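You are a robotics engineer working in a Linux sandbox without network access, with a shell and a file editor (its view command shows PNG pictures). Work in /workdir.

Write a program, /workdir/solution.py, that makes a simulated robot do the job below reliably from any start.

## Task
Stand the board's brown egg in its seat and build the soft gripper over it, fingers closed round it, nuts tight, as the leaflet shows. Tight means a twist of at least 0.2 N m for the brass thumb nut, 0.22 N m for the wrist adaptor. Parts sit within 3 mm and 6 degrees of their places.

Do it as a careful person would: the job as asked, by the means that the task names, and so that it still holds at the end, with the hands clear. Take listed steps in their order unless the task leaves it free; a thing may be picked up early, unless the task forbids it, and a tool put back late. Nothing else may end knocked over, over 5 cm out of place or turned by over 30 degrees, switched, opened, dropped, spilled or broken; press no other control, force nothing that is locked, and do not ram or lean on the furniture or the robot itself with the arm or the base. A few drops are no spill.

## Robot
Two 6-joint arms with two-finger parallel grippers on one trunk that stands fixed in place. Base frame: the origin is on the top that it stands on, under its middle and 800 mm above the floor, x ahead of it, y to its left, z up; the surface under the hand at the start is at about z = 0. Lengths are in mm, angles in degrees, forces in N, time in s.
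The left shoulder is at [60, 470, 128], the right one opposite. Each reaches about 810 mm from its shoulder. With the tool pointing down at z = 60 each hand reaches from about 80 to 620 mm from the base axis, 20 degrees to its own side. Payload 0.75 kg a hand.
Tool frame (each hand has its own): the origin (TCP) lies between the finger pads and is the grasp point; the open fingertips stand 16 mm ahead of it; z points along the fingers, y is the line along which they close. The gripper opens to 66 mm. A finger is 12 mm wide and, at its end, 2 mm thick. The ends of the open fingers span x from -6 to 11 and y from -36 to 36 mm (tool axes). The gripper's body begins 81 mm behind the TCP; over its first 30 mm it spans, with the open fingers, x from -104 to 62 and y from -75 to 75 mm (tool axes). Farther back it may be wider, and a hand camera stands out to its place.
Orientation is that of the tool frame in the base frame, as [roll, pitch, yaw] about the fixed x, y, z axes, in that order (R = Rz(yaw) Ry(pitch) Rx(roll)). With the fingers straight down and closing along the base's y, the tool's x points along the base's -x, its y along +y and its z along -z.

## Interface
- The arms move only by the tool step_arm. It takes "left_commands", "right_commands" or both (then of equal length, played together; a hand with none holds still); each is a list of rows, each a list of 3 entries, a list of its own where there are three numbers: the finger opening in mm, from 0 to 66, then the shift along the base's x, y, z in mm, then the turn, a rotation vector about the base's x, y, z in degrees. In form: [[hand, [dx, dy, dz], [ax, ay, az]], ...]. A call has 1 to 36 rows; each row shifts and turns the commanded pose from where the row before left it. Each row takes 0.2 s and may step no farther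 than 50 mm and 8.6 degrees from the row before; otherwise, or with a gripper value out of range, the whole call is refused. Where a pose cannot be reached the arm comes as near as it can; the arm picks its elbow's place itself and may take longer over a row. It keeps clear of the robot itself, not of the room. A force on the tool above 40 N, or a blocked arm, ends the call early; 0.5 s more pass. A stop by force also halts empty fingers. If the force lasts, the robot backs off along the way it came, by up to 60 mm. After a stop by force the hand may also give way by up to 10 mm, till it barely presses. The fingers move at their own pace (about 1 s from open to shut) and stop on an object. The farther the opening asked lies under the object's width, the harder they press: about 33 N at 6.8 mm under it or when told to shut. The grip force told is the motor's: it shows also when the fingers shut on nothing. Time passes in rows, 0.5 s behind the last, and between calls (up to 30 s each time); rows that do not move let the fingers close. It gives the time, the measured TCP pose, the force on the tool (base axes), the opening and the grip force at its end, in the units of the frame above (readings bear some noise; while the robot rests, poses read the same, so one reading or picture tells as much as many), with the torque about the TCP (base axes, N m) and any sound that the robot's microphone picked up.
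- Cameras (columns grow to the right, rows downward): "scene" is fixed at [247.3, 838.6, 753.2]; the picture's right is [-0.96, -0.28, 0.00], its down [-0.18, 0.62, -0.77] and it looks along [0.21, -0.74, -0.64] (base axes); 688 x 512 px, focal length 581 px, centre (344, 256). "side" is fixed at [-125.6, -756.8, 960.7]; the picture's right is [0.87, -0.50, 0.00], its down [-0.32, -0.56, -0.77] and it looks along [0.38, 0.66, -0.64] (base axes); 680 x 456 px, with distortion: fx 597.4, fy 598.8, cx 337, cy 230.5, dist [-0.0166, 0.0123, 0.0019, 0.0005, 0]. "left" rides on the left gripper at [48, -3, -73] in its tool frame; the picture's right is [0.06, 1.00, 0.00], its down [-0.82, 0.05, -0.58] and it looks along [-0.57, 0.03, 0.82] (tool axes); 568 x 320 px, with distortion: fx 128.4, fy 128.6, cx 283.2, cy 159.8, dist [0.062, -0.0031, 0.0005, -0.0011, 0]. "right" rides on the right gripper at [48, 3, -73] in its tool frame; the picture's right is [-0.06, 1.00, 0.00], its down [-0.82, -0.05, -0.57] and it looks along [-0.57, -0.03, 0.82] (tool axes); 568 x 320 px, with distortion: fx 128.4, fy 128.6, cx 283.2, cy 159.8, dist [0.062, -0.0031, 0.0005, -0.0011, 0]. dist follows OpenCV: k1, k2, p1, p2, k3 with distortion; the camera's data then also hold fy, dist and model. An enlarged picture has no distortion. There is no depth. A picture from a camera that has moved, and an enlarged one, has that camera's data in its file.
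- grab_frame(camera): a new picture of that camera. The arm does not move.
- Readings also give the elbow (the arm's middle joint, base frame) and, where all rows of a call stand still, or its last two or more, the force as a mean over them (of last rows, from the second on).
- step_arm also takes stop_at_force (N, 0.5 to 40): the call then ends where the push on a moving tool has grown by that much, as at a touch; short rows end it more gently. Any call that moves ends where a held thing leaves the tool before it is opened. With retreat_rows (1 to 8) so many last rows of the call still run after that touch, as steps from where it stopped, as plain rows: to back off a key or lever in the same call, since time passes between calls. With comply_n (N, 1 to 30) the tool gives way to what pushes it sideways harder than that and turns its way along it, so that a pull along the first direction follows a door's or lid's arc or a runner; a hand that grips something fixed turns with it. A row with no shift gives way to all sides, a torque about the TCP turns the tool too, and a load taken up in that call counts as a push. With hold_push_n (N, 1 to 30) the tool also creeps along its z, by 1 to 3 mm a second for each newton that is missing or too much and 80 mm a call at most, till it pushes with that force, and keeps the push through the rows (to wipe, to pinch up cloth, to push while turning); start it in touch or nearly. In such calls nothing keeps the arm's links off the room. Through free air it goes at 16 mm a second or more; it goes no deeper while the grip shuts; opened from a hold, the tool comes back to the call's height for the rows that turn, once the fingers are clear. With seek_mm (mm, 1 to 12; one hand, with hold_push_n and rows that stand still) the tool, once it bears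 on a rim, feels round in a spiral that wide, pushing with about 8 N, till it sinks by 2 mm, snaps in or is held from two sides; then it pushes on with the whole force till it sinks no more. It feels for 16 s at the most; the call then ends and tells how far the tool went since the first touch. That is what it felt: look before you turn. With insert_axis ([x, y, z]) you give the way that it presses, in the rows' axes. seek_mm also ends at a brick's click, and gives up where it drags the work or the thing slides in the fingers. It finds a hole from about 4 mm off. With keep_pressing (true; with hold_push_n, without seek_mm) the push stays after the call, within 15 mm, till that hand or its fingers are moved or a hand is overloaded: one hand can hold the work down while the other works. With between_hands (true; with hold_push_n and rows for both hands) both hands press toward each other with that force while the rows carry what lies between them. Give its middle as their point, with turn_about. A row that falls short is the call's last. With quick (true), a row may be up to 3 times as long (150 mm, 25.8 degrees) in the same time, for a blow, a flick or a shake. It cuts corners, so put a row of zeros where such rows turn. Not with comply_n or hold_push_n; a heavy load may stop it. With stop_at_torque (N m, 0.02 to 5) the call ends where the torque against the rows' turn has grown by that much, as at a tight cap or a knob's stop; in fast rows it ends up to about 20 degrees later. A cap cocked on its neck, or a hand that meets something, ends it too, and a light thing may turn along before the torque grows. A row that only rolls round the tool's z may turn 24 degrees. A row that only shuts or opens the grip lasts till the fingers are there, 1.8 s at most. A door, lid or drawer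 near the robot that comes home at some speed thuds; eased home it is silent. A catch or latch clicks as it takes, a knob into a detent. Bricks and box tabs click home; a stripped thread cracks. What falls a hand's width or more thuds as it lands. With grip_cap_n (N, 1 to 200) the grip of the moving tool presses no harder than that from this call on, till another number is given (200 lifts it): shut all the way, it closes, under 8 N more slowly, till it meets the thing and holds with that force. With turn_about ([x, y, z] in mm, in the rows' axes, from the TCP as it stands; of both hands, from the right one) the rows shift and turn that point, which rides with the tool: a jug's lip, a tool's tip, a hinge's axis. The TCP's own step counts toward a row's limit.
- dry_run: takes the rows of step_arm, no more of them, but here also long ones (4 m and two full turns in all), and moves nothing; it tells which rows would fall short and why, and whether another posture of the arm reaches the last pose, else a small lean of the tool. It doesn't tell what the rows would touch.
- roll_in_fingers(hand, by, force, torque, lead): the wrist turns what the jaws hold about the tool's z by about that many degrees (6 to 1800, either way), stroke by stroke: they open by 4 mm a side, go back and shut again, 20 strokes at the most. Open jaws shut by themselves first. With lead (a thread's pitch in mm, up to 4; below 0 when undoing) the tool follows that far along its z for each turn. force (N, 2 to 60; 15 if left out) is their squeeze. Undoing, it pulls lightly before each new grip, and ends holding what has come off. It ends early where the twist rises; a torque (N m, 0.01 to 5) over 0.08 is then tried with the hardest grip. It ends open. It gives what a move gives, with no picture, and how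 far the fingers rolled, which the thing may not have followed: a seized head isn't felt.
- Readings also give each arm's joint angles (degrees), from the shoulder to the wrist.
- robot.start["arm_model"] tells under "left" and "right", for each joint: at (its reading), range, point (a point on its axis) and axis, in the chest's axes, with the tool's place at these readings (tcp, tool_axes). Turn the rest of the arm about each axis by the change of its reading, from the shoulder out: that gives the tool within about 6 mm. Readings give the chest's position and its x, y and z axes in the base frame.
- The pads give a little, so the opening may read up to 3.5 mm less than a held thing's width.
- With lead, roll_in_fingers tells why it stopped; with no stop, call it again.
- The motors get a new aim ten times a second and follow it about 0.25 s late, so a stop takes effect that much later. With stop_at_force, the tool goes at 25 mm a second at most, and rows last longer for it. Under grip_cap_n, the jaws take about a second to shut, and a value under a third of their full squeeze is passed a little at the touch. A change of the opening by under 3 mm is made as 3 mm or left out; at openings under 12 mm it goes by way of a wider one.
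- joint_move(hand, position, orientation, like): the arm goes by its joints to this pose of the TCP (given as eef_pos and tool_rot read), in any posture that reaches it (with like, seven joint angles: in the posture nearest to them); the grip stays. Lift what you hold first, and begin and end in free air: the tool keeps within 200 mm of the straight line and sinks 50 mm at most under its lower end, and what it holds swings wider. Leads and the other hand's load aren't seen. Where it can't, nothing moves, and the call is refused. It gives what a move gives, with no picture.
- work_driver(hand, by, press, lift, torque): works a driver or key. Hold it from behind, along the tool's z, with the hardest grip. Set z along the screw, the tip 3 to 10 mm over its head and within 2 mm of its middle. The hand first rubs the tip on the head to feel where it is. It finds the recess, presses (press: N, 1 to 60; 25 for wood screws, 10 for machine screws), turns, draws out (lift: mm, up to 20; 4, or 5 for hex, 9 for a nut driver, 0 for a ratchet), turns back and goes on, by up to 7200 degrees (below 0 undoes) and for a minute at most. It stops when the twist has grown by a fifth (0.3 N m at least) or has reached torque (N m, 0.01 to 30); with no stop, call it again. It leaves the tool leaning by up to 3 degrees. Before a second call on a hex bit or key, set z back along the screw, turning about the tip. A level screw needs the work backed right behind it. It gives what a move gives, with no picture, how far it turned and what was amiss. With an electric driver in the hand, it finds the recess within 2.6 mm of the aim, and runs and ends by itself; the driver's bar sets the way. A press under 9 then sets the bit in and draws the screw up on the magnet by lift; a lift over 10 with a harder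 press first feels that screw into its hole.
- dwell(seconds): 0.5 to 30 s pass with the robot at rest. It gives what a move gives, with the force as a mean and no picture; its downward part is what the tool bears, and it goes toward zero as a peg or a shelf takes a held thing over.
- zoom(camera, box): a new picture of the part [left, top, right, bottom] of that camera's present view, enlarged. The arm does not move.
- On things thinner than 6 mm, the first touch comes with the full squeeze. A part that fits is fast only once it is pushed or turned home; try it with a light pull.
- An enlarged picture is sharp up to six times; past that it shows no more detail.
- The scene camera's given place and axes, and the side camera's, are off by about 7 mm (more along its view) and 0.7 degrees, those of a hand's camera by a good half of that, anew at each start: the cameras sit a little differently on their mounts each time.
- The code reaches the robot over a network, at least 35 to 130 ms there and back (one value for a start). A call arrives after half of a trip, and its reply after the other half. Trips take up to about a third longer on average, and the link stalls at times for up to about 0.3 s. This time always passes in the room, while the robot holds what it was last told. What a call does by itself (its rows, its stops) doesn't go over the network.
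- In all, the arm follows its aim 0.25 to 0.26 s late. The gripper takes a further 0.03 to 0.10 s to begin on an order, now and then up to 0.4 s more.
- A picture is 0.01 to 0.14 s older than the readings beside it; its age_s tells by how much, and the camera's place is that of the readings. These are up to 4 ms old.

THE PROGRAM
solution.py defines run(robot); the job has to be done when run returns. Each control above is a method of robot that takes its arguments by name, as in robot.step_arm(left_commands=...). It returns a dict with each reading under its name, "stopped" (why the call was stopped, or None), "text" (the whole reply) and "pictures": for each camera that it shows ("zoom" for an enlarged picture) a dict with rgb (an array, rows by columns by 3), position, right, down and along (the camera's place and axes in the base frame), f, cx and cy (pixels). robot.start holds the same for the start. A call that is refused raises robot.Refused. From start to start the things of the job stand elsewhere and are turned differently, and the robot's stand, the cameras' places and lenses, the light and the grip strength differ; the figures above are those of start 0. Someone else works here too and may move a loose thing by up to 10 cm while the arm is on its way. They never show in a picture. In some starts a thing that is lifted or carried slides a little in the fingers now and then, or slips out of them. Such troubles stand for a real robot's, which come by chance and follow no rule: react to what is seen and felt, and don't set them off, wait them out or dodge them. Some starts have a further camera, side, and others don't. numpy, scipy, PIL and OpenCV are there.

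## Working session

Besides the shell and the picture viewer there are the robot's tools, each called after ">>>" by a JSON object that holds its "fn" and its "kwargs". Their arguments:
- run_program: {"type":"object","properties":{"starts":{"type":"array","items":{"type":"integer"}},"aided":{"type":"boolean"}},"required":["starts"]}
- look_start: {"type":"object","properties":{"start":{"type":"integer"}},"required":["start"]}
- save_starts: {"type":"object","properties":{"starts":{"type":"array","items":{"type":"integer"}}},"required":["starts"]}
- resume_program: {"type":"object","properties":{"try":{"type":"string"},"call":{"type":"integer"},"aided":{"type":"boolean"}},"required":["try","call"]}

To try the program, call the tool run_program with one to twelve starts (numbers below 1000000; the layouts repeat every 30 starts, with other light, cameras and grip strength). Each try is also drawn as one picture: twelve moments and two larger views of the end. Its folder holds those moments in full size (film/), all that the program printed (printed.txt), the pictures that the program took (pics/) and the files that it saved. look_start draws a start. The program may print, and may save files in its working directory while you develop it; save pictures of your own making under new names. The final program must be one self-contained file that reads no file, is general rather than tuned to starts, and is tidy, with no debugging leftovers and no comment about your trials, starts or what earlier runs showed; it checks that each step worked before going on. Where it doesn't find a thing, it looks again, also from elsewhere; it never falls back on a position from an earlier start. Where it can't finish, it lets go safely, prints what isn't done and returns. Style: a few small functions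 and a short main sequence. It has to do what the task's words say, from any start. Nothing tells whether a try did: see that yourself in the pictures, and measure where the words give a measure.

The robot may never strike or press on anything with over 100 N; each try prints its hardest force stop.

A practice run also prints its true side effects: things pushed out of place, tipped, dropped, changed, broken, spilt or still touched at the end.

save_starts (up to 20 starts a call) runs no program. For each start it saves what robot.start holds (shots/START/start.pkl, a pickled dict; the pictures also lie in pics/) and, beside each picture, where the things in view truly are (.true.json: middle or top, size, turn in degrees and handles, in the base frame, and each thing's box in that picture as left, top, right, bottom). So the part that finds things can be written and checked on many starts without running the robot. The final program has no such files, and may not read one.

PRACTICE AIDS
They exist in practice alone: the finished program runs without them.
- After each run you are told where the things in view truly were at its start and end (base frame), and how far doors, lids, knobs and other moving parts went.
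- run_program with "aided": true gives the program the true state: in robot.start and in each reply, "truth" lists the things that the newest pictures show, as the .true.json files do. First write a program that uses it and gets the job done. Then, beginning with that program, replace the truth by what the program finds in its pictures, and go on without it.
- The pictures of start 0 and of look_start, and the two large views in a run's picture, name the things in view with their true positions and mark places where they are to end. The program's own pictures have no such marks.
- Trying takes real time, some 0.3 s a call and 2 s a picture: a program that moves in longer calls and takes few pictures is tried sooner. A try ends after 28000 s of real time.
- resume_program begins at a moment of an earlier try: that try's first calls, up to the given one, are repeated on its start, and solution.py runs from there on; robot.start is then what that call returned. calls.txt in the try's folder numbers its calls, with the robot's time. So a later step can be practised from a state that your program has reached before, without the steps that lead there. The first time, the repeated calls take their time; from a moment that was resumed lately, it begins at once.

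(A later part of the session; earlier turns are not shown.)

```bash
cd /workdir; sed -n 330,660p src/i_handling.py
```

```text
        return strike_off(cell, part)
    part.rescues += 1
    if part.sure and site.holds(part) or part.rescues > 2:
        return release(cell, arm, site.base)
    part.sure, arm.girth = part.sure and arm.gripping(), min(arm.girth, arm.width + 2)
    draw_out(cell, arm, site)
    hanging = board_sites(cell, part, about(Z, np.arange(0, 360, 45)) @ about(Y, 180) @ frame(part.local[:3, :3], 0 * Z))
    lifted = [[Site(other.base, along(Z, lift) @ other.way) for other in hanging] for lift in (0, 5, 12, 25)]
    for sites in [resting_sites(cell, part) * part.sure] + lifted:
        costs = [way_costs(cell, arm, part, other.world(), inv(part.local)[None], part.kind.gape).min() + cell.whim()
                 for other in sites]
        if np.isfinite(costs).any():
            return put_down(cell, arm, sites[np.argmin(costs)])
    raise Setback(f'there is no room for the {part.kind.name}')


# ---------------------------------------------------------------------------------------------- fitting

def align(cell, arm, site):
    """Looks and corrects till the held part stands exactly before the last stretch of its way."""
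    for k in range(3):
        if not watch(cell, arm, site):
            cell.bearings(cell.snap(arm.camera))
        for camera in cell.fixed:
            watch(cell, arm, site, camera)
        if k and abs(arm.error(arm.load.local, site.world()[-2]) / site.tolerance()).max() < 1.3:
            return
        arm.settle(arm.load.local, site.world()[-2], site.tolerance())


def enter(arm, site, depth=5.5, gate=0):
    """Feeds the held part forward, keeping it on its line. Tells whether it got that deep.

    If it strays from the line before it is through the gate, it goes back to start again.
    """
    start, axis, aim = site.world()[-2], site.axis(), 0
    for _ in range(12 + 3 * gate):
        error = arm.error(arm.load.local, start)
        sunk, astray = error[:3] @ (axis @ start[:3, :3]), abs(error[2]) > 1 and aim < gate + 1
        if gate and astray:
            aim = -.5
        elif sunk > depth:
            return True
        else:
            aim = min(max(aim, sunk) + 1.5, sunk + np.clip((4 - arm.bearing(axis)) / 2, -1, 3.5))
        arm.correct(arm.load.local, pose(at=aim * axis) @ start, site.tolerance())
    return False


def insert(cell, arm, site, forces=(3,)):
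    """Pushes the held part home ever harder, or till it snaps in. It feels for the opening if it bears on a rim."""
    part, snaps = arm.load, arm.snaps
    for _ in range(3):
        if not site.holds(part):
            align(cell, arm, site)
            if not enter(arm, site):
                arm.feel(site.axis(), 3, 3)
        for force in forces:
            if arm.snaps == snaps:
                arm.press(site.axis(), min(force + 2 * min(cell.mishaps, 3), 30))
        arm.ease(site.axis())
        cell.belief.jolt(site.base)
        watch(cell, arm, site)
        if site.holds(part):
            return
        arm.glide(part.local, part.world(), site.world()[-2], 5)
    raise Setback(f'the {part.kind.name} does not go home')


def nestle(cell, arm, site):
    """Stands the egg in its seat."""
    align(cell, arm, site)
    for share in (.4, .7, 1):
        arm.correct(arm.load.local, site.world()[0] @ along(Z, -10 * share), site.tolerance())
    arm.press(-Z, 2)


def drive(cell, arm, site):
    """Drives a finger along its slot till it is home or stalls. The stand gives way, so only the pictures tell."""
    part, left, stalls = arm.load, site.shortfall(arm.load), 0
    while stalls < 2 and left > 1:
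        for stride in np.linspace(0, min(left + 1, 8), 3)[1:]:
            arm.correct(part.local, site.world()[-1] @ along(X, left - stride), site.tolerance())
        cell.belief.jolt(site.base, 3)
        for camera in cell.fixed + [None]:
            watch(cell, arm, site, camera)
        before, left = left, site.shortfall(part)
        stalls += before - left < stride / 3


def slide(cell, arm, site):
    """Slides a finger into its slot. If it catches, it is tried a little higher and lower."""
    part = arm.load
    for height in (0, .9, -.9, 0, 1.8, -1.8, 2.7):
        line = Site(site.base, site.way @ along(Z, height))
        if not site.holds(part):
            mouth = Site(site.base, line.way @ along(X, -3.7 * part.local[1, 0] ** 2))
            align(cell, arm, mouth)
            enter(arm, mouth, 7, 4)
        drive(cell, arm, line)
        if site.shortfall(part) < 2.5 and site.holds(part):
            return
        arm.glide(part.local, part.world(), site.world()[-2], 5)
        cell.belief.jolt(site.base, 3)
    raise Setback('the finger does not go into its slot')


def best_touch(cell, thing, point):
    """The arm, and the pose of its nearly shut hand in a thing's frame, to push on a point along that frame's -x."""
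    ways = combine(about(Z, range(-50, 51, 25)), about(Y, range(-150, -89, 15)))
    touches, tips = combine(ways, about(Z, [0, 90, 180, 270])) @ pose(at=-PINCH), hand_spheres(SHUT)[:, :3]
    touches = pose(at=point - np.outer(move(touches, tips[tips[:, 2] > 10])[..., 0].min(1), X)) @ touches
    ready = thing.world() @ along(X, 5) @ touches
    costs = np.array([reach(cell, arm, thing, thing.world(), ready, SHUT)[1] for arm in cell.arms])
    if np.isinf(costs.min()):
        raise Setback('no fingertip gets there')
    side, k = divmod(np.argmin(costs + touches[:, 0, 2] + cell.whim(len(touches))), len(touches))
    return cell.arms[side], touches[k]


def poke(cell, finger):
    """Pushes a fitted finger to the end of its slot."""
    arm, touch = best_touch(cell, finger, (10.7, 0, 8))
    back = approach(cell, finger, arm, along(X, 5) @ touch, True, SHUT)
    start, goal = finger.world() @ along(X, 5), finger.site.world()[-1] @ along(X, -1.5)
    arm.glide(inv(touch), start, goal, 2)
    arm.settle(inv(touch), goal, np.array([.7, 2, 2, 3, 3, 3]), 2)
    finger.local = finger.site.way[-1]
    cell.belief.jolt(finger.parent, 2)
    arm.glide(inv(touch), goal, start, 4)
    arm.glide(pose(), arm.world(), backed(arm.world(), back), 15)


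def draw_board(cell):
    """Draws the rack's end of the board a little nearer, to make room for what lies behind it."""
    board, cell.drawn = cell.board, True
    arm, touch = best_touch(cell, board, (126, -255, 105))
    arm.set_jaws(SHUT)
    cell.go(arm, arm.joints(board.world() @ along(X, 10) @ touch))
    for shift in (-18, -18, -18, 12):
        arm.glide(inv(touch), arm.world() @ inv(touch), board.world() @ along(X, shift), 4, 20)
        cell.belief.jolt(board, 20)
        cell.regain()
    for part in cell.parts:
        part.sure &= part.parent is not cell.mat


def best_stroke(cell, arm, part):
    """The best clockwise stroke of a hand round a threaded part: its worth, and the grips along it."""
    clearance, options = cell.clearance(arm, part.kind.gape, [part]), []
    for lean in (0, -10, 10, -17, 17, -24, 24, -32, 32, -40, 40):
        grip = pose((0, 180 - lean, 0), (part.kind.waist + 1) * Z) @ pose(at=(not lean) * 2 * X - PINCH)
        grips = about(Z, -np.arange(0, 720, STEP)) @ grip
        q = arm.joints(part.world() @ grips)
        good = (leeway(q) > 3) & (clearance(q) > 3) & (abs(q - np.roll(q, 1, 0)).max(1) < 25)
        run = 0
        for k in range(len(q)):
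            run = min(run + 1, 41) * good[k]
            options.append(((run - 1) / (1 + (lean / 17) ** 2), grips[k + 1 - run:k + 1]))
    return max(options, key=lambda option: option[0])


def wind(arm, held, axis, degrees, **options):
    """Turns a frame held by the hand clockwise about the z of another, and leads it onto that axis."""
    start = inv(axis) @ arm.world() @ held
    shares = np.linspace(0, 1, round(degrees / STEP) + 1)[1:]
    off = np.r_[start[:2, 3], .3 + degrees / 330, twist(swing(Z, start[:3, 2]))[3:]]
    path = axis @ untwist(-np.outer(shares, off)) @ pivot(start[:3, 3], about(Z, -degrees * shares)) @ start
    return arm.send(arm.joints(path @ inv(held)), **options)


def tighten(arm, axis):
    """Turns on in small steps till the twist is well over what is asked, friction and all. Gives its peak."""
    twists = [0]
    while len(twists) < 12 and max(twists) < TIGHT:
        turned_on = arm.joints(axis @ about(Z, -2) @ inv(axis) @ arm.world())
        arm.follow(np.array([arm.q, turned_on]), np.array([arm.lag, arm.lag]))
        twists.append(arm.torque[2])
        if len(twists) > 4 and max(twists[-2:]) < max(SNUG, max(twists) - .08):
            break
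    return max(twists)


def keep_track(cell, arm, part):
    """Sees where the stand has got to with a threaded part on it. How that part is turned does not matter."""
    view, before = cell.snap(arm.camera, part.centre(), 50), part.world()
    if not (cell.review(view) or cell.regain()):
        raise Setback('the stand has moved')
    part.local = part.local @ about(Z, twist(inv(part.world()) @ before)[5])
    cell.observe(part, view, .55)


def regrip(cell, arm, part, grips):
    """Opens the fingers, turns them back well above what lies under the part, and shuts them on it again."""
    astray = arm.moored * norm(move(inv(part.world()) @ arm.world(), PINCH)[:2])
    arm.set_jaws(part.kind.gape)
    if astray > 4.5:
        cell.belief.jolt(part.parent, astray)
        keep_track(cell, arm, part)
    way = grips[:effort(arm.q, arm.joints(part.world() @ grips)).argmin() + 1:2][::-1]
    lifts = np.minimum(3.5 * np.arange(len(way))[::-1], 7)
    arm.send(arm.joints(part.world() @ along(Z, lifts) @ way), rest=1, quick=True)
    keep_track(cell, arm, part)
    arm.lag, arm.moored, part.sure = pinch(part, arm, grips[0], (1.3, 1.3, 2, 3, 3, 5)), True, True


def stroke(arm, part, home, steps, longest):
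    """Turns a part on by so many steps, some at a time, and draws it toward home. Gives the twist at the end."""
    axis = part.world()
    held = inv(arm.world()) @ axis
    axis[:2, 3] += np.clip((home - axis)[:2, 3] / 3, -1, 1)
    for share in np.array_split(range(steps), steps // longest + 1):
        stopped = wind(arm, held, axis, STEP * len(share), stop_at_torque=.1)
        if not arm.gripping():
            raise Setback(f'the fingers have slipped off the {part.kind.name}')
        part.local = part.local @ along(Z, -1.1 * STEP * len(share) / 360)
        peak = tighten(arm, axis) if stopped or arm.torque[2] > SNUG else 0
        if peak > SNUG + .03:
            break
    return peak


def screw(cell, part, site):
    """Runs a threaded part down to its place and tightens it. The stand may turn along at the end."""
    cell.belief.reset(part, spread(.3, .3, 1.5, 1, 1, 0))
    (_, grips), arm = max([(best_stroke(cell, arm, part), arm) for arm in cell.arms], key=lambda o: o[0][0])
    steps, home, peak, enough = len(grips) - 1, inv(cell.board.world()) @ part.world(), 0, TIGHT - .06
    k = standoffs(arm, part.world() @ grips, cell.clearance(arm, part.kind.gape), 50)[1].argmin()
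    approach(cell, part, arm, grips[k], fast=True)
    for _ in range(600 // steps):
        regrip(cell, arm, part, grips)
        if peak > SNUG + .03:
            peak, enough = tighten(arm, part.world()), enough - .02
        else:
            peak = stroke(arm, part, cell.board.world() @ home, steps, 13 if site.shortfall(part) > 2 else 6)
        cell.belief.loosen(part, spread(.1, .1, .4, .2, .2, 0))
        cell.belief.jolt(part.parent, .6)
        if peak > SNUG + .03:
            cell.belief.loosen(cell.stand, loose(inv(cell.stand.world()) @ part.world(), (1, 1, 0), (0, 0, 5)))
        if peak > enough:
            return let_go(cell, arm, part)
    raise Setback(f'the {part.kind.name} does not get tight')


def tamp(cell, part, site):
    """Presses a part down evenly, with a fingertip on either side of its middle."""
    (grips, _), = pinches([17 * Z], range(-30, 31, 10), 0, range(0, 360, 30))
    costs = [reach(cell, arm, part, part.world(), part.world() @ grips, part.kind.gape)[1] for arm in cell.arms]
    side, k = divmod(np.argmin(costs + 8 * grips[:, 2, 2] + cell.whim(len(grips))), len(grips))
    arm = cell.arms[side]
    approach(cell, part, arm, grips[k], fast=True)
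    for force in (3, 14 + 4 * min(cell.mishaps, 3)):
        arm.press(site.axis(), force)
    arm.ease(site.axis())
    cell.belief.jolt(part, 2)
    let_go(cell, arm, part)


# -------------------------------------------------------------------------------------- minding the egg

EGG_SEATED, EGG_PIVOT = 31.7 * Z, 24 * Z


def leans(cell, egg, limit):
    """Whether the egg leans by more than a limit. It is looked at from as many sides as it takes to tell."""
    egg.local[:3, 3] += EGG_SEATED + EGG_PIVOT - move(egg.local, EGG_PIVOT)
    cell.belief.reset(egg, loose(EGG_PIVOT, .6, (5, 5, 0)))
    views, seen = [], []
    for camera in cell.fixed + [None] * 3:
        centre = move(egg.world(), 36 * Z)
        views.append(cell.snap(camera, centre, 100) if camera else cell.examine(centre, 50, views, [egg], (40, 52, 64)))
        cell.review(views[-1])
        if cell.observe(egg, views[-1], .6):
            seen.append(views[-1])
        tilt = angle(egg.local[:3, 2], Z)
        doubt = np.linalg.eigvalsh(cell.belief.doubt(egg, egg.parent)[3:5, 3:5])[1] ** .5
        if len(seen) > 1 and (doubt < 1.1 or tilt + 1.5 * doubt < limit):
            break
    egg.sure = len(seen) > 1 and bool(endwise(egg, seen) > -5)
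    return tilt > limit


def shoulder_grip(cell, egg, goal):
    """The arm and the grip that take the egg by its shoulder, astride a soft finger, with room to stand it up."""
    (grips, _), = pinches([32 * Z, 35 * Z], [*range(-90, -59, 5), *range(60, 91, 5)], -.5, range(0, 360, 60))
    costs = [np.maximum(*[reach(cell, arm, egg, T, T @ grips, egg.kind.ajar)[1] for T in (egg.world(), goal)])
             for arm in cell.arms]
    if np.isinf(np.min(costs)):
        raise Setback('no hand gets at the egg')
    side, k = divmod(np.argmin(costs + cell.whim(len(grips))), len(grips))
    return cell.arms[side], grips[k]


def stand_up(cell, egg):
    """Takes the egg's weight off its seat, turns it upright and lets it down again."""
    site = cell.site = Site(cell.stand, pose(at=EGG_SEATED) @ along(Z, [1.7, 0]))
    egg.local = site.way[-1] @ pivot(EGG_PIVOT, swing(Z, egg.local[:3, 2]))
    arm, grip = shoulder_grip(cell, egg, site.world()[-1])
    pick(cell, egg, arm, grip)
    lifted, upright = along(Z, 1.7) @ egg.world(), site.world()[0]
    arm.glide(egg.local, egg.world(), lifted, 1)
    arm.glide(egg.local, lifted, upright, 1.5)
    arm.settle(egg.local, upright, np.array([.6, .6, 1.2, 1.2, 1.2, 3]), 3)
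    arm.glide(egg.local, upright, upright @ along(Z, -2.4), 1.5)
    release(cell, arm, cell.stand)


def right_egg(cell, egg):
    """The egg creeps over in its seat while the gripper is built. It is stood up again between the soft fingers."""
    for attempt in range(3):
        leaning = leans(cell, egg, min(3.8 + .3 * attempt + .5 * cell.mishaps, 5.5))
        if not egg.sure:
            raise Setback('the egg is not seen in its seat')
        if not leaning:
            return
        stand_up(cell, egg)
    raise Setback('the egg takes long to stand up')
```

```bash
cd /workdir; cat src/h_parts.py src/j_job.py
```

```text
# ------------------------------------------------------------------------------------------- loose parts

PINCH = np.array([4.1, 0, 15.25])
ANY_WAY = swing(Z, directions(48))
FACE_UP = combine(swing(Z, np.r_[[Z], np.c_[arc(.4, 0, 288, step=72), np.ones(5)]]), about(Z, np.arange(0, 120, 12)))
FALLEN = combine(combine(about(Z, np.arange(0, 360, 15)), about(Y, [75, 90, 105])), about(Z, [0, 90, 180, 270]))
ASKEW = combine(about(Z, np.arange(0, 360, 7.5)), about(X, [0, -8, 8, -16, 16, -25, 25]))
ROUND, THREEFOLD, ALL_ROUND = about(Z, np.arange(0, 360, 15)), about(Z, [0, 120, 240]), np.arange(-180, 180, 10)


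def pinches(points, leans, depth=4, spins=(0,), cost=0):
    """Tool poses that close along y on these points, leaning from straight above, each with a cost."""
    tools, costs = [], []
    for rank, point in enumerate(points):
        for lean in leans:
            past = depth * max(abs(np.sin(np.radians(lean))), .25)
            tools.append(about(Z, spins) @ pose((0, 180 - lean, 0), point) @ pose(at=past * Z - PINCH))
            costs += [cost + .6 * rank] * len(spins)
    return [(np.vstack(tools), np.array(costs))]


def face_pinches(height):
    """Tool poses that close on the two ends of a round part, whose middle is at this height."""
    (tools, costs), = pinches(np.outer((0, 4, -4), X), [0], spins=(0, 180), cost=2)
    return [(along(Z, height) @ about(X, 90) @ tools, costs)]


def finger_pinches():
    """A finger is best held by its head, so that the hand's camera sees that from the side. The barb may do."""
    (tools, costs), = pinches([7 * Z, 10 * Z], range(-70, 71, 10), spins=(0, 90, 180, 270))
    costs = costs + (3 - angle((tools @ GAZE)[:, :3, 3], Z) / 15).clip(0)
    return [(tools, costs)] + pinches([27 * Z], range(-50, 51, 10), spins=range(0, 360, 15), cost=12)


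class Kind:
    """What parts of one kind look like, and how they can be held.

    They are spotted as patches of a tint. A token is what tells their two ends apart. A part that is less than
    caught mm from its place stays there when it is let go.
    """

    def __init__(self, name, shape, count, tint, patch, width, squeeze, grips, caught, symmetry=ROUND, poses=None,
                 token=None, soft=False):
        self.name, self.shape, self.count, self.tint, self.patch = name, shape, count, tint, patch
        self.width, self.squeeze, self.caught, self.symmetry = width, squeeze, caught, symmetry
        self.token, self.soft, self.round, self.gape, self.ajar = token, soft, len(symmetry) > 3, width + 11, width + 5
        self.grips, self.costs = map(np.concatenate, zip(*grips))
        self.waist, self.size = .46 * min(shape.points[:, 2].max(), 33), 30 if shape is FINGER else shape.radius
        self.poses = (ANY_WAY if self.round else FACE_UP) @ pose(at=-shape.middle) if poses is None else poses

    def doubt(self, shift, turn):
        return loose(self.shape.middle, shift, np.broadcast_to(turn, 3) * (1, 1, not self.round))

    def girth(self, grip):
        """The width on which a grip closes."""
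        if self.shape is not FINGER:
            return self.width if abs(grip[2, 1]) < .7 else np.ptp(self.shape.points[:, 2])
        return 8 if move(grip, PINCH)[2] > 16 else abs(grip[:2, 1]) @ (21.4, 27)


KINDS = {kind.name: kind for kind in [
    Kind('palm', PALM, 1, 'white', 32, 18, 200, pinches([19 * Z], range(-45, 46, 15), spins=range(0, 120, 15)), 10,
         THREEFOLD),
    Kind('manifold', MANIFOLD, 1, 'white', 22, 22, 200, pinches([(32, 0, 6), (32, 0, 8)], range(-40, 41, 10)), 7,
         THREEFOLD),
    Kind('egg', EGG, 2, 'shell', 24, 43, 15, pinches([26 * Z], [*ALL_ROUND, 75, 85], 5), 3, token=EGG),
    Kind('seat', SEAT, 1, 'black', 19, 36, 10, pinches(np.outer((20, 23, 16), Z), [*ALL_ROUND, 65, 75]), 5,
         token=SEAT_FOOT, soft=True),
    Kind('adaptor', ADAPTOR, 1, 'metal', 21, 42, 22, pinches(np.outer((13, 22), Z), ALL_ROUND), 9.5),
    Kind('coupling', COUPLING, 1, 'blue', 9, 16, 200, pinches(np.outer((19, 21), Z), ALL_ROUND, 3.5), 7),
    Kind('nut', NUT, 3, 'brass', 12, 25.5, 32, pinches(np.outer((10, 11.5, 8.5), Z), ALL_ROUND, 3.5) + face_pinches(7.5), 9.5),
    Kind('ring', RING, 3, 'blue', 8, 16, 3, pinches(np.outer((5, 6.5, 7.5), Z), ALL_ROUND, 3) + face_pinches(5), 11,
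         np.r_[ROUND, ROUND @ pivot(5 * Z, about(X, 180))], soft=True),
    Kind('finger', FINGER, 3, 'brass', 8, 27, 200, finger_pinches(), 14, pose()[None], FALLEN @ along(Z, -25),
         soft=True)]}


class Part(Thing):
    def __init__(self, cell, kind, T):
        super().__init__(kind.shape, T)
        self.kind, self.site, self.sure, self.hops, self.rescues = kind, None, False, 0, 0
        self.placed = False
        self.lay(cell, T, kind.doubt(3, 5))

    def lay(self, cell, T, doubt):
        """Counts the part among those that lie loose, at this pose."""
        self.parent = cell.support(move(T, self.shape.middle))
        self.local = inv(self.parent.world()) @ T
        cell.parts.append(cell.belief.reset(self, doubt))

    def centre(self):
        return move(self.world(), self.shape.middle)

    def drift(self, scale):
        """A held part may slide or turn between the fingers. A fitted one has only a little play."""
        if not isinstance(self.parent, Arm):
            return self.kind.doubt(*scale * np.array((.1, .1) if self.placed else (.8, 1.5)))
        keep = np.diag([1, 1, 1, 1, 1, not self.kind.round]) * scale
        return keep @ loose(inv(self.local) @ pose(at=PINCH), (1.2, .2, 1.2), (2, 4, 2)) @ keep


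def spots_near(cell, centre, reach, step):
    """Points on table, mat and board round a point, as far as things may lie."""
    spots = grid(rect(-320, 320, -420, 420), step)
    on_board = within(BOARD_EDGE, move(inv(cell.board.world()) @ cell.mat.world(), spots))
    spots[:, 2] = np.select([on_board, within(MAT_EDGE, spots)], [0, -8], -23)
    spots = move(cell.mat.world(), spots)
    return spots[norm((spots - centre)[:, :2], axis=1) < reach]


def proposals(kind, views, spots):
    """The places, best first, where the views show patches of a kind's tint and size."""
    centres = spots + min(kind.patch, kind.shape.middle[2]) * Z
    shown = [view.shows(spots + 14 * Z) for view in views]
    scores = sum(seen * view.patches(kind.tint, centres, kind.patch) for view, seen in zip(views, shown))
    scores = scores / (np.sum(shown, 0) + .4)
    while scores.max() > .1:
        best = centres[scores.argmax()]
        yield best
        scores[norm(centres - best, axis=1) < 1.8 * kind.patch] = 0


def best_views(views, centre, count=3):
    """The few views that show a point best, from different sides."""
    probes, chosen = centre + 6 * directions(9), []
    views = [(view, view.shows(probes).mean()) for view in views]
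    for _ in range(count):
        worth = [seen * scale_of([view], centre) ** .5 * min([40] + [
            angle(view.pose[:3, 3] - centre, other.pose[:3, 3] - centre) for other in chosen]) for view, seen in views]
        if max(worth) > .1:
            chosen.append(views[np.argmax(worth)][0])
    return chosen


def candidates(cell, kind, views, spots, count):
    """Fits of a kind in the likeliest places, best first."""
    views, found = [cell.refresh(view) for view in views], []
    for centre in islice(proposals(kind, views, spots), count):
        chosen = best_views(views, centre)
        if chosen:
            found.append(identify(kind.shape, kind.poses, centre, chosen))
    return sorted(found, key=lambda item: -item[0])


def search(cell, views, spots):
    """Adds the parts that are still unaccounted for, as far as these views show them."""
    for kind in KINDS.values():
        missing = kind.count - sum(part.kind is kind for part in cell.parts)
        refuted, found = [place for other, place in cell.refuted if other is kind], []
        for evidence, fit, _ in candidates(cell, kind, views, spots, (missing + 3 + len(refuted[-3:])) * (missing > 0)):
            centre = move(fit.pose, kind.shape.middle)
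            found.append((evidence * .4 ** sum(norm(centre - place) < 12 for place in refuted), centre, fit.pose))
        for evidence, centre, T in sorted(found, key=lambda item: -item[0]):
            apart = all(norm(centre - part.centre()) > .6 * (kind.patch + part.kind.patch) for part in cell.parts)
            if missing and evidence > .8 and apart:
                Part(cell, kind, T)
                missing -= 1


def end_for_end(kind, T):
    return T @ pivot(kind.shape.middle, about(X, 180))


def endwise(part, views):
    """How much better the views agree with a part as it is believed to lie than with the same part end for end."""
    kind, total = part.kind, 0
    if kind.token is None:
        return np.inf
    for view in views:
        for sign, T in ((1, part.world()), (-1, end_for_end(kind, part.world()))):
            T = refine(kind.shape, T, kind.doubt(2, 2), [view], part).pose
            fit = refine(kind.token, T, kind.doubt(.3, .3), [view], part, (1.5, 1))
            total += sign * (fit.score - .5) * fit.seen
    return total


def strike_off(cell, part):
    cell.parts.remove(part)
    cell.refuted.append((part.kind, part.centre()))


def level(cell, part):
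    """A round part that nearly stands on one of its ends does so exactly."""
    axis = part.local[:3, 2]
    if part.kind.round and abs(axis[2]) > .99 and part.centre()[2] < BOARD_TOP + part.shape.radius + 3:
        part.local = pivot(move(part.local, part.shape.middle), swing(axis, np.sign(axis[2]) * Z)) @ part.local
        cell.belief.reset(part, part.kind.doubt(1, .7))


def best_fit(cell, kind, views, centre, poses=()):
    """The best fit of a kind near a point, also in these likely poses, and how much it looks like that kind."""
    found = candidates(cell, kind, views, spots_near(cell, centre, 15 + kind.patch, 2), 2)
    found.append(identify(kind.shape, pose(at=-centre) @ poses if len(poses) else kind.poses, centre, views))
    return max(found, key=lambda item: item[0])[1:]


def is_coupling(cell, ring, views):
    """The coupling's collar looks like a ring. Tells whether that is what was fitted, and notes it if so."""
    kind, centre = KINDS['coupling'], move(ring.pose, RING.middle)
    fit, _ = best_fit(cell, kind, views, centre)
    merits = [(other.score - .5) * other.seen ** .5 for other in (fit, ring)]
    if merits[0] < merits[1] or norm(move(fit.pose, COUPLING.middle) - centre) > 14:
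        return False
    cell.parts[:] = [part for part in cell.parts if part.kind is not kind]
    Part(cell, kind, fit.pose)
    return True


def confirm(cell, part):
    """Looks at a loose part closely from two sides, or more if its ends look alike. If it isn't there, it is struck off."""
    kind, T, centre, views = part.kind, part.world(), part.centre(), []
    strike_off(cell, part)
    for _ in range(2):
        views.append(cell.examine(centre, kind.size + 18, views))
    fit, likeness = best_fit(cell, kind, views, centre, np.array([T, end_for_end(kind, T)]))
    if kind.shape is RING and (is_coupling(cell, fit, views) or fit.score < .64) or fit.score < .52 or likeness < .3:
        raise Setback(f'the {kind.name} is not where it was seen')
    cell.refuted.pop()
    part.lay(cell, fit.pose, kind.doubt(1.5, 2.5))
    while len(views) < 5 and abs(endwise(part, views)) < 8:
        views.append(cell.examine(centre, kind.size + 18, views, [part]))
    if endwise(part, views) < 0:
        part.local = end_for_end(kind, part.local)
    cell.observe(part, views[-1])
    level(cell, part)
    part.sure = True


# ----------------------------------------------------------------------------------------------- the job

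TRIES = 12


def look_round(cell, centre, reach):
    """Surveys the ground round a point, and adds the parts found there."""
    search(cell, cell.survey(spots_near(cell, centre, reach, 30) + 8 * Z), spots_near(cell, centre, reach, 4))


def begin(cell):
    cell.find_station()
    for slot in RACK_SLOTS:
        finger = Part(cell, KINDS['finger'], cell.board.world() @ pose(at=(*slot, 122)))
        cell.belief.reset(finger, finger.kind.doubt((3, 3, .3), 5)).sure = True
    for arm in cell.arms:
        cell.go(arm, PARKED)
    look_round(cell, cell.board.world()[:3, 3], 400)
    cell.belief.adopt(cell.mat, None)
    cell.begun = True


def loose_parts(cell, kind):
    """The parts of a kind that are still to be fitted. If none is known, they are looked for."""
    for centre, reach in [(place, 130) for other, place in cell.refuted if other is kind][-1:] + [
            (cell.board.world()[:3, 3], 520), (None, None)]:
        parts = [part for part in cell.parts if part.kind is kind and not part.placed]
        if kind.shape is EGG:
            parts = [egg for egg in parts if norm(egg.local[:2, 3] - SPARE_EGG) > 35]
        if parts:
            return parts
        if reach:
            look_round(cell, centre, reach)
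    raise Setback(f'no {kind.name} is to be seen')


def choose(cell, kind, site):
    """The part to fit next: one that has got to the site already, or else the easiest."""
    parts = loose_parts(cell, kind)
    places = move(inv(cell.board.world()), np.array([part.centre() for part in parts]))
    if cell.mishaps % 2 and not cell.drawn and within(BEHIND_RACK, places).all():
        draw_board(cell)
    parts = [part for part in parts if norm(site.gap(part)) < 30] or parts
    part = easiest(cell, parts, site)[-1] if len(parts) > 1 else parts[0]
    if not part.sure:
        confirm(cell, part)
    return part


def assume_in(cell, part, site):
    """Takes a part to be on the line of its site, as far in as it was felt to go."""
    T = pose(at=-max(site.shortfall(part), 0) * site.axis()) @ site.world()[-1]
    part.parent, part.local, part.site, part.sure = site.base, inv(site.base.world()) @ T, site, False
    cell.belief.reset(part, part.kind.doubt(1.5, 2.5))


def close_views(cell, part, count):
    """Close pictures of a fitted part: from where the working hand stands, and then from ever other sides."""
    arm, views = max(cell.arms, key=lambda arm: effort(arm.q, PARKED)), []
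    for _ in range(count):
        centre, radius = part.centre(), part.kind.size + 25
        views.append(cell.examine(centre, radius, views, [part]) if views else cell.look(arm, centre, radius))
        cell.review(views[-1], part.parent)
        yield views[-1]


def sits_right(cell, part):
    """Whether a part sits in its place, as seen from several sides if need be."""
    if part.shape is EGG:
        return not leans(cell, part, min(4.5 + cell.mishaps / 2, 7)) and part.sure
    seen = []
    for k, view in enumerate(close_views(cell, part, 4)):
        if cell.observe(part, view, .57, NUDGED):
            seen.append(view)
            allowed = (1.2, 3) if k == 0 else (2, 4.5) if cell.mishaps < 2 else (2.7, 5.5)
            if np.less(part.site.misfit(part), allowed).all() and endwise(part, seen) > 5:
                return True
    part.sure = len(seen) > 1 and bool(endwise(part, seen) > 5)
    return False


def keep_home(cell, fingers):
    """Work on the barbs may drag a finger outward. Then it is pushed back to the end of its slot."""
    for finger in fingers:
        for _ in range(2):
            cell.belief.loosen(finger, spread(2, .3, .3, .5, .5, 1))
            for view in close_views(cell, finger, 3):
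                if cell.observe(finger, view, .57) and cell.belief.doubt(finger, finger.parent)[0, 0] < .3:
                    break
            if finger.site.shortfall(finger) < 1.3 + cell.mishaps / 2:
                break
            poke(cell, finger)


def recover(cell):
    """Leaves both hands empty and clear after a setback, and finds board and stand again."""
    cell.regain()
    for arm in cell.arms:
        if arm.load is not None:
            unload(cell, arm, cell.site)
        elif cell.clearance(arm)(arm.q) < 10:
            arm.set_jaws(max(arm.width + 8, arm.opening))
            arm.glide(pose(), arm.world(), backed(arm.world(), 20), 10)


def persist(cell, step, failure):
    """Tries a step till it works, and puts things in order after each setback."""
    for cell.mishaps in range(TRIES):
        try:
            if cell.mishaps:
                recover(cell)
            return step()
        except Exception as trouble:
            print(f'Once more: {trouble}.')
    raise Setback(failure)


def fit(cell, name, base, way, skill, finish=None, prepare=None):
    """Fits one part and checks it. Some parts are set on by the skill, and finished after letting go."""
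    def attempt():
        if prepare:
            prepare()
        part = choose(cell, KINDS[name], site)
        if not (finish and site.holds(part)):
            arm, turned_site = fetch(cell, part, site)
            skill(cell, arm, turned_site)
            release(cell, arm, base)
        assume_in(cell, part, site)
        if finish:
            finish(cell, part, site)
        if not sits_right(cell, part):
            raise Setback(f'the {name} does not sit right')
        part.placed = True
        return part

    site = cell.site = Site(base, way)
    return persist(cell, attempt, f'the {name} is not fitted')


def build(cell):
    stand, gently = cell.stand, partial(insert, forces=[2])
    fit(cell, 'seat', stand, along(Z, [25, 12]), insert)
    egg = fit(cell, 'egg', stand, along(Z, [38, 31.7]), nestle)
    palm = fit(cell, 'palm', stand, along(Z, [177, 152]), insert)
    for post in POSTS:
        fit(cell, 'nut', stand, pose(at=(*post, 0)) @ along(Z, [177, 160]), gently, screw)
    slot = pose(at=np.array([(82, 0, 8.7), (69, 0, 8.7), (40, 0, 8.7)]))
    fingers = [fit(cell, 'finger', palm, about(Z, bearing) @ slot, slide) for bearing in (60, -60, 180)]
    for finger in fingers:
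        fit(cell, 'ring', finger, along(Z, [38, 16]), insert)
    fit(cell, 'manifold', palm, about(Z, 60) @ along(Z, [61, 32.5]), partial(insert, forces=[4, 8]), tamp,
        lambda: keep_home(cell, fingers))
    adaptor = fit(cell, 'adaptor', palm, along(Z, [61, 44.5]), gently, screw)
    fit(cell, 'coupling', adaptor, along(Z, [48, 33]), partial(insert, forces=[7, 18, 24, 30]))
    persist(cell, lambda: right_egg(cell, egg), 'the egg is not upright')


def withdraw(cell):
    """Leaves the hands empty and parked, as far as that can be done."""
    for cell.mishaps in range(5):
        try:
            if cell.mishaps or any(arm.load for arm in cell.arms):
                recover(cell)
            for arm in cell.arms:
                cell.go(arm, PARKED)
            return
        except Exception as trouble:
            print(f'Not parked yet: {trouble}.')


def run(robot):
    cell = Cell(robot)
    try:
        begin(cell)
        build(cell)
    except Setback as trouble:
        print(f'Not finished: {trouble}, and the leaflet\'s later steps are not done.')
    withdraw(cell)
```

```bash
cd /workdir; cat src/g_cell.py src/f_space.py
```

```text
# -------------------------------------------------------------------------------------------- work cell

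BOARD_TOP = 23
PARKED = np.array([-8, -30, 95, 0, 95, 0.])
GAZE = pose((0, -6, 0), (48, 0, -73))
NUDGED, PUSHED, MOVED = (0, 3), (0, 4, 20), (0, 4, 20, 70)


class Camera(Thing):
    """A camera, fixed in the room or riding on an arm."""

    def __init__(self, robot, name, arm=None):
        self.name, self.first = name, View(robot.start['pictures'][name])
        super().__init__(None, self.first.told if arm is None else inv(arm.reading) @ self.first.told, arm)
        self.mounts, self.colours = [self.local], []

    def board_colour(self):
        return np.median(np.vstack(self.colours or [self.first.rgb[::9, ::9].reshape(-1, 3)]), 0)

    def box(self, centre, radius):
        """The part of the picture that shows a ball, at most six times enlarged."""
        size, middle = self.first.size, move(inv(self.world()), centre)
        pixels = self.first.project(middle + radius * np.r_[np.eye(3), -np.eye(3)])
        half = size / 2 * np.clip((np.ptp(pixels, axis=0) / size).max(), 1 / 6, 1)
        middle = np.clip((pixels.min(0) + pixels.max(0)) / 2, half, size - half)
        return np.r_[middle - half, middle + half].round(1).tolist()


class Cell:
    """The robot with all that it knows of the things about it. It can look and move."""

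    def __init__(self, robot):
        self.robot, self.belief, self.parts, self.refuted, self.begun = robot, Belief(), [], [], False
        self.arms = [Arm(robot, name) for name in ('left', 'right')]
        self.fixed = [Camera(robot, name) for name in robot.start['pictures'] if name not in ('left', 'right')]
        for camera in self.fixed:
            self.belief.reset(camera, spread([8, 8, 12], [.8] * 3))
        for arm in self.arms:
            self.belief.reset(arm, spread([4] * 3, [.4, .4, .1], [.8, .8, .8, 2.5, 2.5, 2.5], PLAY))
            arm.camera = self.belief.reset(Camera(robot, arm.name, arm), spread([3.5] * 3, [.3] * 3))
            arm.jaws = self.belief.reset(Thing(None, np.eye(4), arm), np.zeros((6, 6)))
        self.board = Thing(BOARD, np.eye(4), None, (.45, .45, .05, .01, .01, .08))
        self.mat = Thing(MAT, np.eye(4), self.board)
        self.stand = Thing(STAND, np.eye(4), self.board, (.5, .5, .03, .03, .03, .4))
        self.station = Thing(STATION, np.eye(4), self.board)
        self.site, self.mishaps, self.drawn, self.chance = None, 0, False, np.random.default_rng(0)

    def things(self):
        return [self.board, self.stand, self.mat] + self.parts

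    def support(self, point):
        """What a loose thing at this point lies on."""
        return self.board if within(BOARD_EDGE, move(inv(self.board.world()), point)) else self.mat

    def other(self, arm):
        return self.arms[arm is self.arms[0]]

    def whim(self, *shape):
        """Chance costs that grow with the setbacks, so that a step isn't tried the same way again."""
        return min(self.mishaps, 3) * self.chance.random(shape)

    def stamp(self, view, camera):
        """Gives a view the present beliefs about its camera and about what may block it."""
        view.camera, view.pose = camera, camera.world()
        view.robot = [(arm.jaws, *body) for arm in self.arms for body in arm.bodies()[:1 if arm is camera.parent else 4]]
        view.on_board = inv(self.board.world()) @ view.pose
        return self.refresh(view)

    def refresh(self, view):
        """Brings an older view up to date with the things known now."""
        view.pose = self.board.world() @ view.on_board
        view.blockers = [(t, t.shape, t.world()) for t in self.things()] + view.robot + [(self, TRUNK, pose())]
        return view

    def snap(self, camera, centre=None, radius=None):
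        """A new picture: the whole of it, or a ball enlarged."""
        if centre is None:
            view = View(self.robot.grab_frame(camera=camera.name)['pictures'][camera.name])
        else:
            view = View(self.robot.zoom(camera=camera.name, box=camera.box(centre, radius))['pictures']['zoom'])
        arm = camera.parent
        if arm is not None:
            camera.mounts.append(inv(arm.reading) @ view.told)
            mount = camera.mounts[0] @ untwist(np.median(twist(inv(camera.mounts[0]) @ camera.mounts), 0))
            arm.q = joint_angles(arm.shoulder, arm.side, view.told @ inv(mount))
            kept, play = np.exp(-arm.travel / 25), slice(arm.span.stop - 6, arm.span.stop)
            arm.errors[12:], arm.travel = arm.errors[12:] * kept, 0
            self.belief.cov[play] *= kept
            self.belief.cov[:, play] *= kept
            self.belief.cov[play, play] += spread(PLAY) * (1 - kept ** 2)
        return self.stamp(view, camera)

    def observe(self, thing, view, least=.5, pushes=(0,)):
        """Looks for a thing where it is believed to be, then as if it had had ever larger pushes, and learns from it.

        Tells whether it was there, or None if the view hardly shows that place.
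        """
        camera, before = self.stamp(view, view.camera).camera, self.belief.cov.copy()
        if thing.shape is STATION:
            view.blockers = view.blockers[3:]
        seen = view.marks(thing.shape, thing.world(), thing).weights.sum()
        for k, push in enumerate(push for push in pushes if seen > np.clip(5 * push, 8, 100)):
            self.belief.jolt(thing, push)
            doubt = self.belief.doubt(thing, camera)
            fit = track(thing.shape, thing.world(), doubt, view, thing)
            if fit.score - surprise(fit, doubt) / 300 > least + .03 * k and fit.seen > 8 and surprise(fit, doubt) < 40:
                self.belief.learn(thing, camera, fit)
                self.stamp(view, camera)
                return True
            self.belief.cov = before.copy()
        return None if seen <= max(8, .4 * view.marks(thing.shape, thing.world(), blocked=False).weights.sum()) else False

    def clearance(self, arm, opening=None, without=(), bodies=(), laden=True):
        """A function that tells the free room of the arm and its load at given joint angles."""
        placed = [(t.shape, t.world()) for t in self.things() if t not in without and t is not arm.load]
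        obstacles = Obstacles([*placed, *bodies, (SURROUNDINGS, self.mat.world()), (TRUNK, pose()), (SHOULDERS, pose())])
        return lambda q: obstacles.clearance(*arm.spheres(q, opening, laden))

    def airspace(self, arm):
        """Like clearance, with the other arm as well, and with the height over the loose things beside it."""
        near, low = self.clearance(arm, bodies=self.other(arm).bodies()), Obstacles([(CEILING, self.mat.world())])
        return lambda q: np.stack([near(q), low.clearance(*arm.spheres(q))], -1)

    def travel(self, arm, goal, space):
        """Takes the arm swiftly round all obstacles to these joint angles. Tells whether it got there."""
        for _ in range(3):
            route = None if arm.near(goal) else find_route(arm, goal, space, self.chance)
            if route is not None and arm.send(arm.paced(route, 200), rest=1):
                raise Setback(f'the {arm.name} arm met something')
        return arm.near(goal)

    def go(self, arm, goal):
        """Takes the arm to these joint angles, with the other arm out of the way. It creeps through tight places."""
        if goal is not PARKED:
            self.go(self.other(arm), PARKED)
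        if arm.near(goal):
            return
        space = self.airspace(arm)
        for need in ((9, -99), (20, 15)):
            arm.lead(pose(), arm.tool(escape(arm, arm.q, space, need, self.chance))[1:])
            end = escape(arm, goal, space, need, self.chance)[::-1]
            if self.travel(arm, end[0], space):
                way = inv(self.board.world()) @ arm.tool(end)
                if len(way) > 1:
                    self.bearings(self.snap(arm.camera))
                    arm.lead(pose(), self.board.world() @ way)
                return
        raise Setback(f'the {arm.name} arm has no free way')

    def delay(self, arm, q):
        """About the seconds that it takes to get there."""
        return effort(arm.q, q) + effort(self.other(arm).q, PARKED)

    def viewpoints(self, arm, target, distance, tilts):
        """Free joint angles from which the hand's camera sees a point."""
        looks = combine(spin(Z, np.arange(0, 360, 30)), spin(Y, 180. - np.array(tilts)))
        looks = combine(looks, spin(Z, np.arange(0, 360, 45)))
        q = arm.joints(pose(at=target) @ looks @ along(Z, -distance) @ inv(GAZE))
        q = q[leeway(q) > 2]
        q = q[self.clearance(arm)(q) > 20]
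        centres, radii = arm.spheres(q)
        return q[(centres[..., 2] - radii).min(1) > BOARD_TOP + 70]

    def hidden(self, points, eye, without=()):
        """Which of the points the things hide from an eye."""
        return np.any([t.shape.hides(move(inv(t.world()), points), move(inv(t.world()), eye))
                       for t in self.things() if t not in without], 0)

    def look(self, arm, centre, radius):
        """An enlarged picture from a hand's camera, whose place a whole picture has shown."""
        self.bearings(self.snap(arm.camera))
        return self.snap(arm.camera, centre, radius)

    def examine(self, centre, radius, earlier=(), without=(), tilts=(10, 25, 40)):
        """A close picture of a ball, from another side than the earlier ones."""
        options, probes = [], centre + min(radius / 2, 8) * np.c_[arc(1, step=60), np.full(7, .5)]
        for arm in self.arms:
            for q in self.viewpoints(arm, centre, 175 + radius, tilts):
                eye = (arm.tool(q) @ GAZE)[:3, 3]
                apart = min([50] + [angle(eye - centre, view.pose[:3, 3] - centre) for view in earlier])
                cost = self.delay(arm, q) - apart / 6 - min(leeway(q), 15) / 8 + 2 * self.whim()
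                options.append((cost, arm, q, eye))
        options = sorted(options, key=lambda option: option[0])
        if not options:
            raise Setback('no camera gets near enough')
        costs = []
        for cost, _, _, eye in options:
            if cost > min(costs, default=np.inf):
                break
            costs.append(cost + 25 * self.hidden(probes, eye, without).mean())
        _, arm, q, _ = options[np.argmin(costs)]
        self.go(arm, q)
        return self.look(arm, centre, radius)

    def find_station(self):
        """Finds board and stand in the first pictures, and the cameras' errors with them."""
        xs, ys, yaws = np.arange(200, 520, 6), np.arange(-330, 330, 6), np.arange(-12, 13, 3)
        places = np.stack(np.meshgrid(xs, ys, BOARD_TOP, indexing='ij'), -1)
        edges, votes = STATION.edges[::6], []
        edges = edges[edges[:, 8] >= 0]
        for turn in spin(Z, yaws):
            points, tangents = places + move(turn, edges[:, :3]), move(turn, edges[:, 3:6])
            votes.append(0)
            for view in [camera.first for camera in self.fixed]:
                pixels = view.pixel(points)
                across = (view.pixel(points + tangents) - pixels)[..., ::-1] * (1, -1)
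                votes[-1] += cv2.dilate(view.support(pixels, across, 3).mean(-1), np.ones((5, 5)))
        k, i, j = np.unravel_index(np.argmax([cv2.blur(v, (5, 5)) for v in votes]), np.shape(votes))
        self.board.local = pose(yaws[k] * Z, places[i, j, 0])
        self.belief.reset(self.board, spread(15, 15, .1, .02, .02, 2))
        self.belief.reset(self.stand, spread(1.5, 1.5, .1, .05, .05, .8))
        self.belief.reset(self.mat, spread(1, 1, .3, .02, .02, .1))
        self.belief.reset(self.station, np.zeros((6, 6)))
        for camera in self.fixed:
            self.observe(self.station, self.stamp(camera.first, camera), .6)
            self.sample_board(camera.first)
        for arm in self.arms:
            self.bearings(self.stamp(arm.camera.first, arm.camera))

    def bearings(self, view):
        """Learns from a whole picture of a hand's camera where that camera is."""
        arm = view.camera.parent
        if arm.load is None:
            arm.jaws.shape = jaws_shape(round(arm.width, 1))
            self.observe(arm.jaws, view, .7)
        for thing in (self.board, self.mat) if self.begun else [self.station]:
            self.observe(thing, view, .64, (0,) if thing is self.mat else PUSHED)
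        self.review(view)
        self.sample_board(view)

    def review(self, view, also=None, pushes=PUSHED):
        """Learns from a picture where the stand and the large parts on it are. Tells whether any was seen."""
        large = [part for part in self.parts if part.placed and part.shape in (PALM, MANIFOLD)]
        things = dict.fromkeys(large + [self.stand] * self.begun + [also] * (also is not None))
        return any([self.observe(thing, view, .6, pushes) for thing in things])

    def regain(self):
        """Finds board and stand again from the fixed cameras, wherever they have got to."""
        for camera in self.fixed:
            self.observe(self.board, self.snap(camera), .62, MOVED)
        found = [self.review(self.snap(camera, move(self.stand.world(), 100 * Z), 190), pushes=MOVED)
                 for camera in self.fixed]
        for camera in self.fixed:
            self.observe(self.board, self.snap(camera), .62)
        return any(found)

    def sample_board(self, view):
        """Notes the board's colour in a picture. All tints are judged by it."""
        spots = move(self.board.world(), grid(rect(-105, 140, -290, 295), 20, 1))
        u, v = view.pixel(spots[view.shows(spots)]).astype(int).T
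        if len(u) > 30 and len(view.camera.colours) < 12:
            view.camera.colours.append(view.rgb[v, u])

    def survey(self, spots):
        """Pictures from the hands' cameras that show each spot from two sides, as far as that can be."""
        views, options = [], []
        targets = np.unique((spots / (140, 170, 1000)).round(), axis=0) * (140, 170, 0) + BOARD_TOP * Z
        for arm in self.arms:
            for q in np.vstack([self.viewpoints(arm, target, 380, (10, 30)) for target in targets]):
                eye = arm.tool(q) @ GAZE
                x, y, z = move(inv(eye), spots).T
                shown = (abs(x) < .3 * z) & (abs(y) < .7 * z) & (z < 480)
                shown[shown] = ~self.hidden(spots[shown], eye[:3, 3], self.parts)
                options.append((arm, q, shown[:, None] * unit(eye[:3, 3] - spots)))
        rays, needs = np.array([option[2] for option in options]), np.ones((len(options), len(spots)))
        while len(views) < 12:
            gains = (needs * rays.any(2)).sum(1)
            best = np.argmax(gains / [6 + self.delay(arm, q) for arm, q, _ in options])
            if gains[best] < .015 * len(spots):
                break
            arm, q, shown = options[best]
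            self.go(arm, q)
            views.append(self.look(arm, move(arm.tool(q) @ GAZE, 380 * Z), 150))
            self.observe(self.board if self.begun else self.station, views[-1], .66)
            needs = np.where(shown.any(1), np.where(angle(rays, shown) > 20, needs - .6, needs * .2), needs).clip(0)
        return views


# ------------------------------------------------------------------------------------------- free space

FAR = 25.0
SURROUNDINGS = Shape().block(rect(-900, 900, -1200, 1200), -200, -23)
SURROUNDINGS = SURROUNDINGS.block(rect(-250, 300, 420, 1000), -30, 70).block(rect(420, 800, -500, 700), -30, 300)
SURROUNDINGS = SURROUNDINGS.block(rect(-150, 300, -900, -420), -30, 30).done()
CEILING = Shape().block(rect(-320, 320, -420, 420), -30, 48).done()
TRUNK = Shape(9).rod(60, 0, 70, 'black').rod(35, 70, 700, 'black')
TRUNK = TRUNK.rod(110, 0, 90, 'black', (60, 470)).rod(110, 0, 90, 'black', (60, -470)).done()
SHOULDERS = Shape().block(arc(104, at=(60, 470)), 0, 200).block(arc(104, at=(60, -470)), 0, 200).done()


class Obstacles:
    """The convex solids of some placed shapes."""

    def __init__(self, bodies):
        self.solids = []
        for shape, T in bodies:
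            for corners, faces in zip(shape.corners, shape.faces):
                corners = move(T, corners)
                self.solids.append((corners.min(0) - FAR, corners.max(0) + FAR, (faces @ inv(T)).astype('f')))

    def clearance(self, centres, radii):
        """The least gap of each set of spheres, up to FAR."""
        order = np.argsort((centres[..., 2] - radii).ravel())
        points, radii = centres.reshape(-1, 3)[order].astype('f'), np.resize(radii, order.shape)[order].astype('f')
        (x, y, z), gaps = points.T.copy(), np.full(len(points), FAR)
        bottoms = z - radii
        for low, high, planes in self.solids:
            k = np.searchsorted(bottoms, high[2])
            near = np.flatnonzero((abs(x[:k] - (low[0] + high[0]) / 2) < (high[0] - low[0]) / 2 + radii[:k])
                                  & (abs(y[:k] - (low[1] + high[1]) / 2) < (high[1] - low[1]) / 2 + radii[:k]))
            if len(near):
                depth = (planes[:, :3] @ points[near].T + planes[:, 3:]).max(0)
                gaps[near] = np.minimum(gaps[near], depth - radii[near])
        gaps[order] = gaps.copy()
        return gaps.reshape(centres.shape[:-1]).min(-1, initial=FAR)


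def effort(a, b):
    """About the seconds that an arm needs between two sets of joint angles."""
    return norm((a - b) / (25, 30, 40, 45, 40, 45), axis=-1)


def escape(arm, q, clearance, need, rng):
    """Joint angles in short steps from q into the open, each step to the roomiest pose nearby."""
    path, room = [q], clearance(q[None])[0]
    while len(path) < 20 and (room < need).any():
        steps = unit(rng.normal(size=(160, 2, 3))) * rng.uniform((5, 0), (11, 3.5), (160, 2))[..., None]
        tools = arm.tool(path[-1]) @ pivot(-60 * Z, untwist(steps.reshape(-1, 6)))
        q = arm.joints(tools)
        rooms = clearance(q)
        worth = 2 * np.minimum(rooms[:, 0], 4) + .5 * np.minimum(rooms[:, 0], 22) + .3 * tools[:, 2, 3]
        best = np.argmax(worth + 2 * np.minimum(leeway(q), 3) + 3 * np.minimum(q[:, 2] - 22, 0))
        path.append(q[best])
        room = rooms[best]


def find_route(arm, goal, clearance, rng, margin=18):
    """Waypoints to the goal that keep clear by the margin, or by what the two ends allow. None if there are none.

    The clearance is twofold: from what is known to be there, and from the layer in which loose things lie.
    """
    ends = np.array([arm.q, goal])
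    tools, spare = arm.tool(ends), np.minimum(clearance(ends), margin) - 1.5

    def free(a, b):
        q = np.linspace(a, b, int(effort(a, b) * 16) + 3)
        away = norm(arm.tool(q)[:, None, :3, 3] - tools[:, :3, 3], axis=-1, keepdims=True)
        return (clearance(q) >= np.minimum((spare + away * (.12, .45)).min(1), margin)).all()

    if free(*ends):
        return ends[1:]
    raised = arm.joints(np.r_[combine(along(Z, [40, 90, 160]), tools), combine(tools, along(Z, [-40, -90]))])
    for count in (60, 240):
        between = ends[0] + rng.uniform(-.1, 1.1, (count, 6)) * (ends[1] - ends[0])
        nodes = np.r_[raised, between + rng.normal((0, -12, -5, 0, 0, 0), (10, 14, 16, 15, 15, 15), (count, 6))]
        nodes = nodes[leeway(nodes) > 0]
        nodes = np.r_[ends, nodes[clearance(nodes).min(1) > 0]]
        costs, checked = effort(nodes[:, None], nodes) + .3, set()
        while len(checked) < 3 * count:
            total, before = dijkstra(costs, indices=1, return_predecessors=True)
            if np.isinf(total[0]):
                break
            path = [0]
            while path[-1] != 1:
                path.append(before[path[-1]])
            for edge in zip(path, path[1:]):
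                if edge not in checked and not free(*nodes[list(edge)]):
                    costs[edge] = costs[edge[::-1]] = np.inf
                checked.add(edge)
            if np.isfinite(costs[path[:-1], path[1:]]).all():
                return nodes[path[1:]]
```

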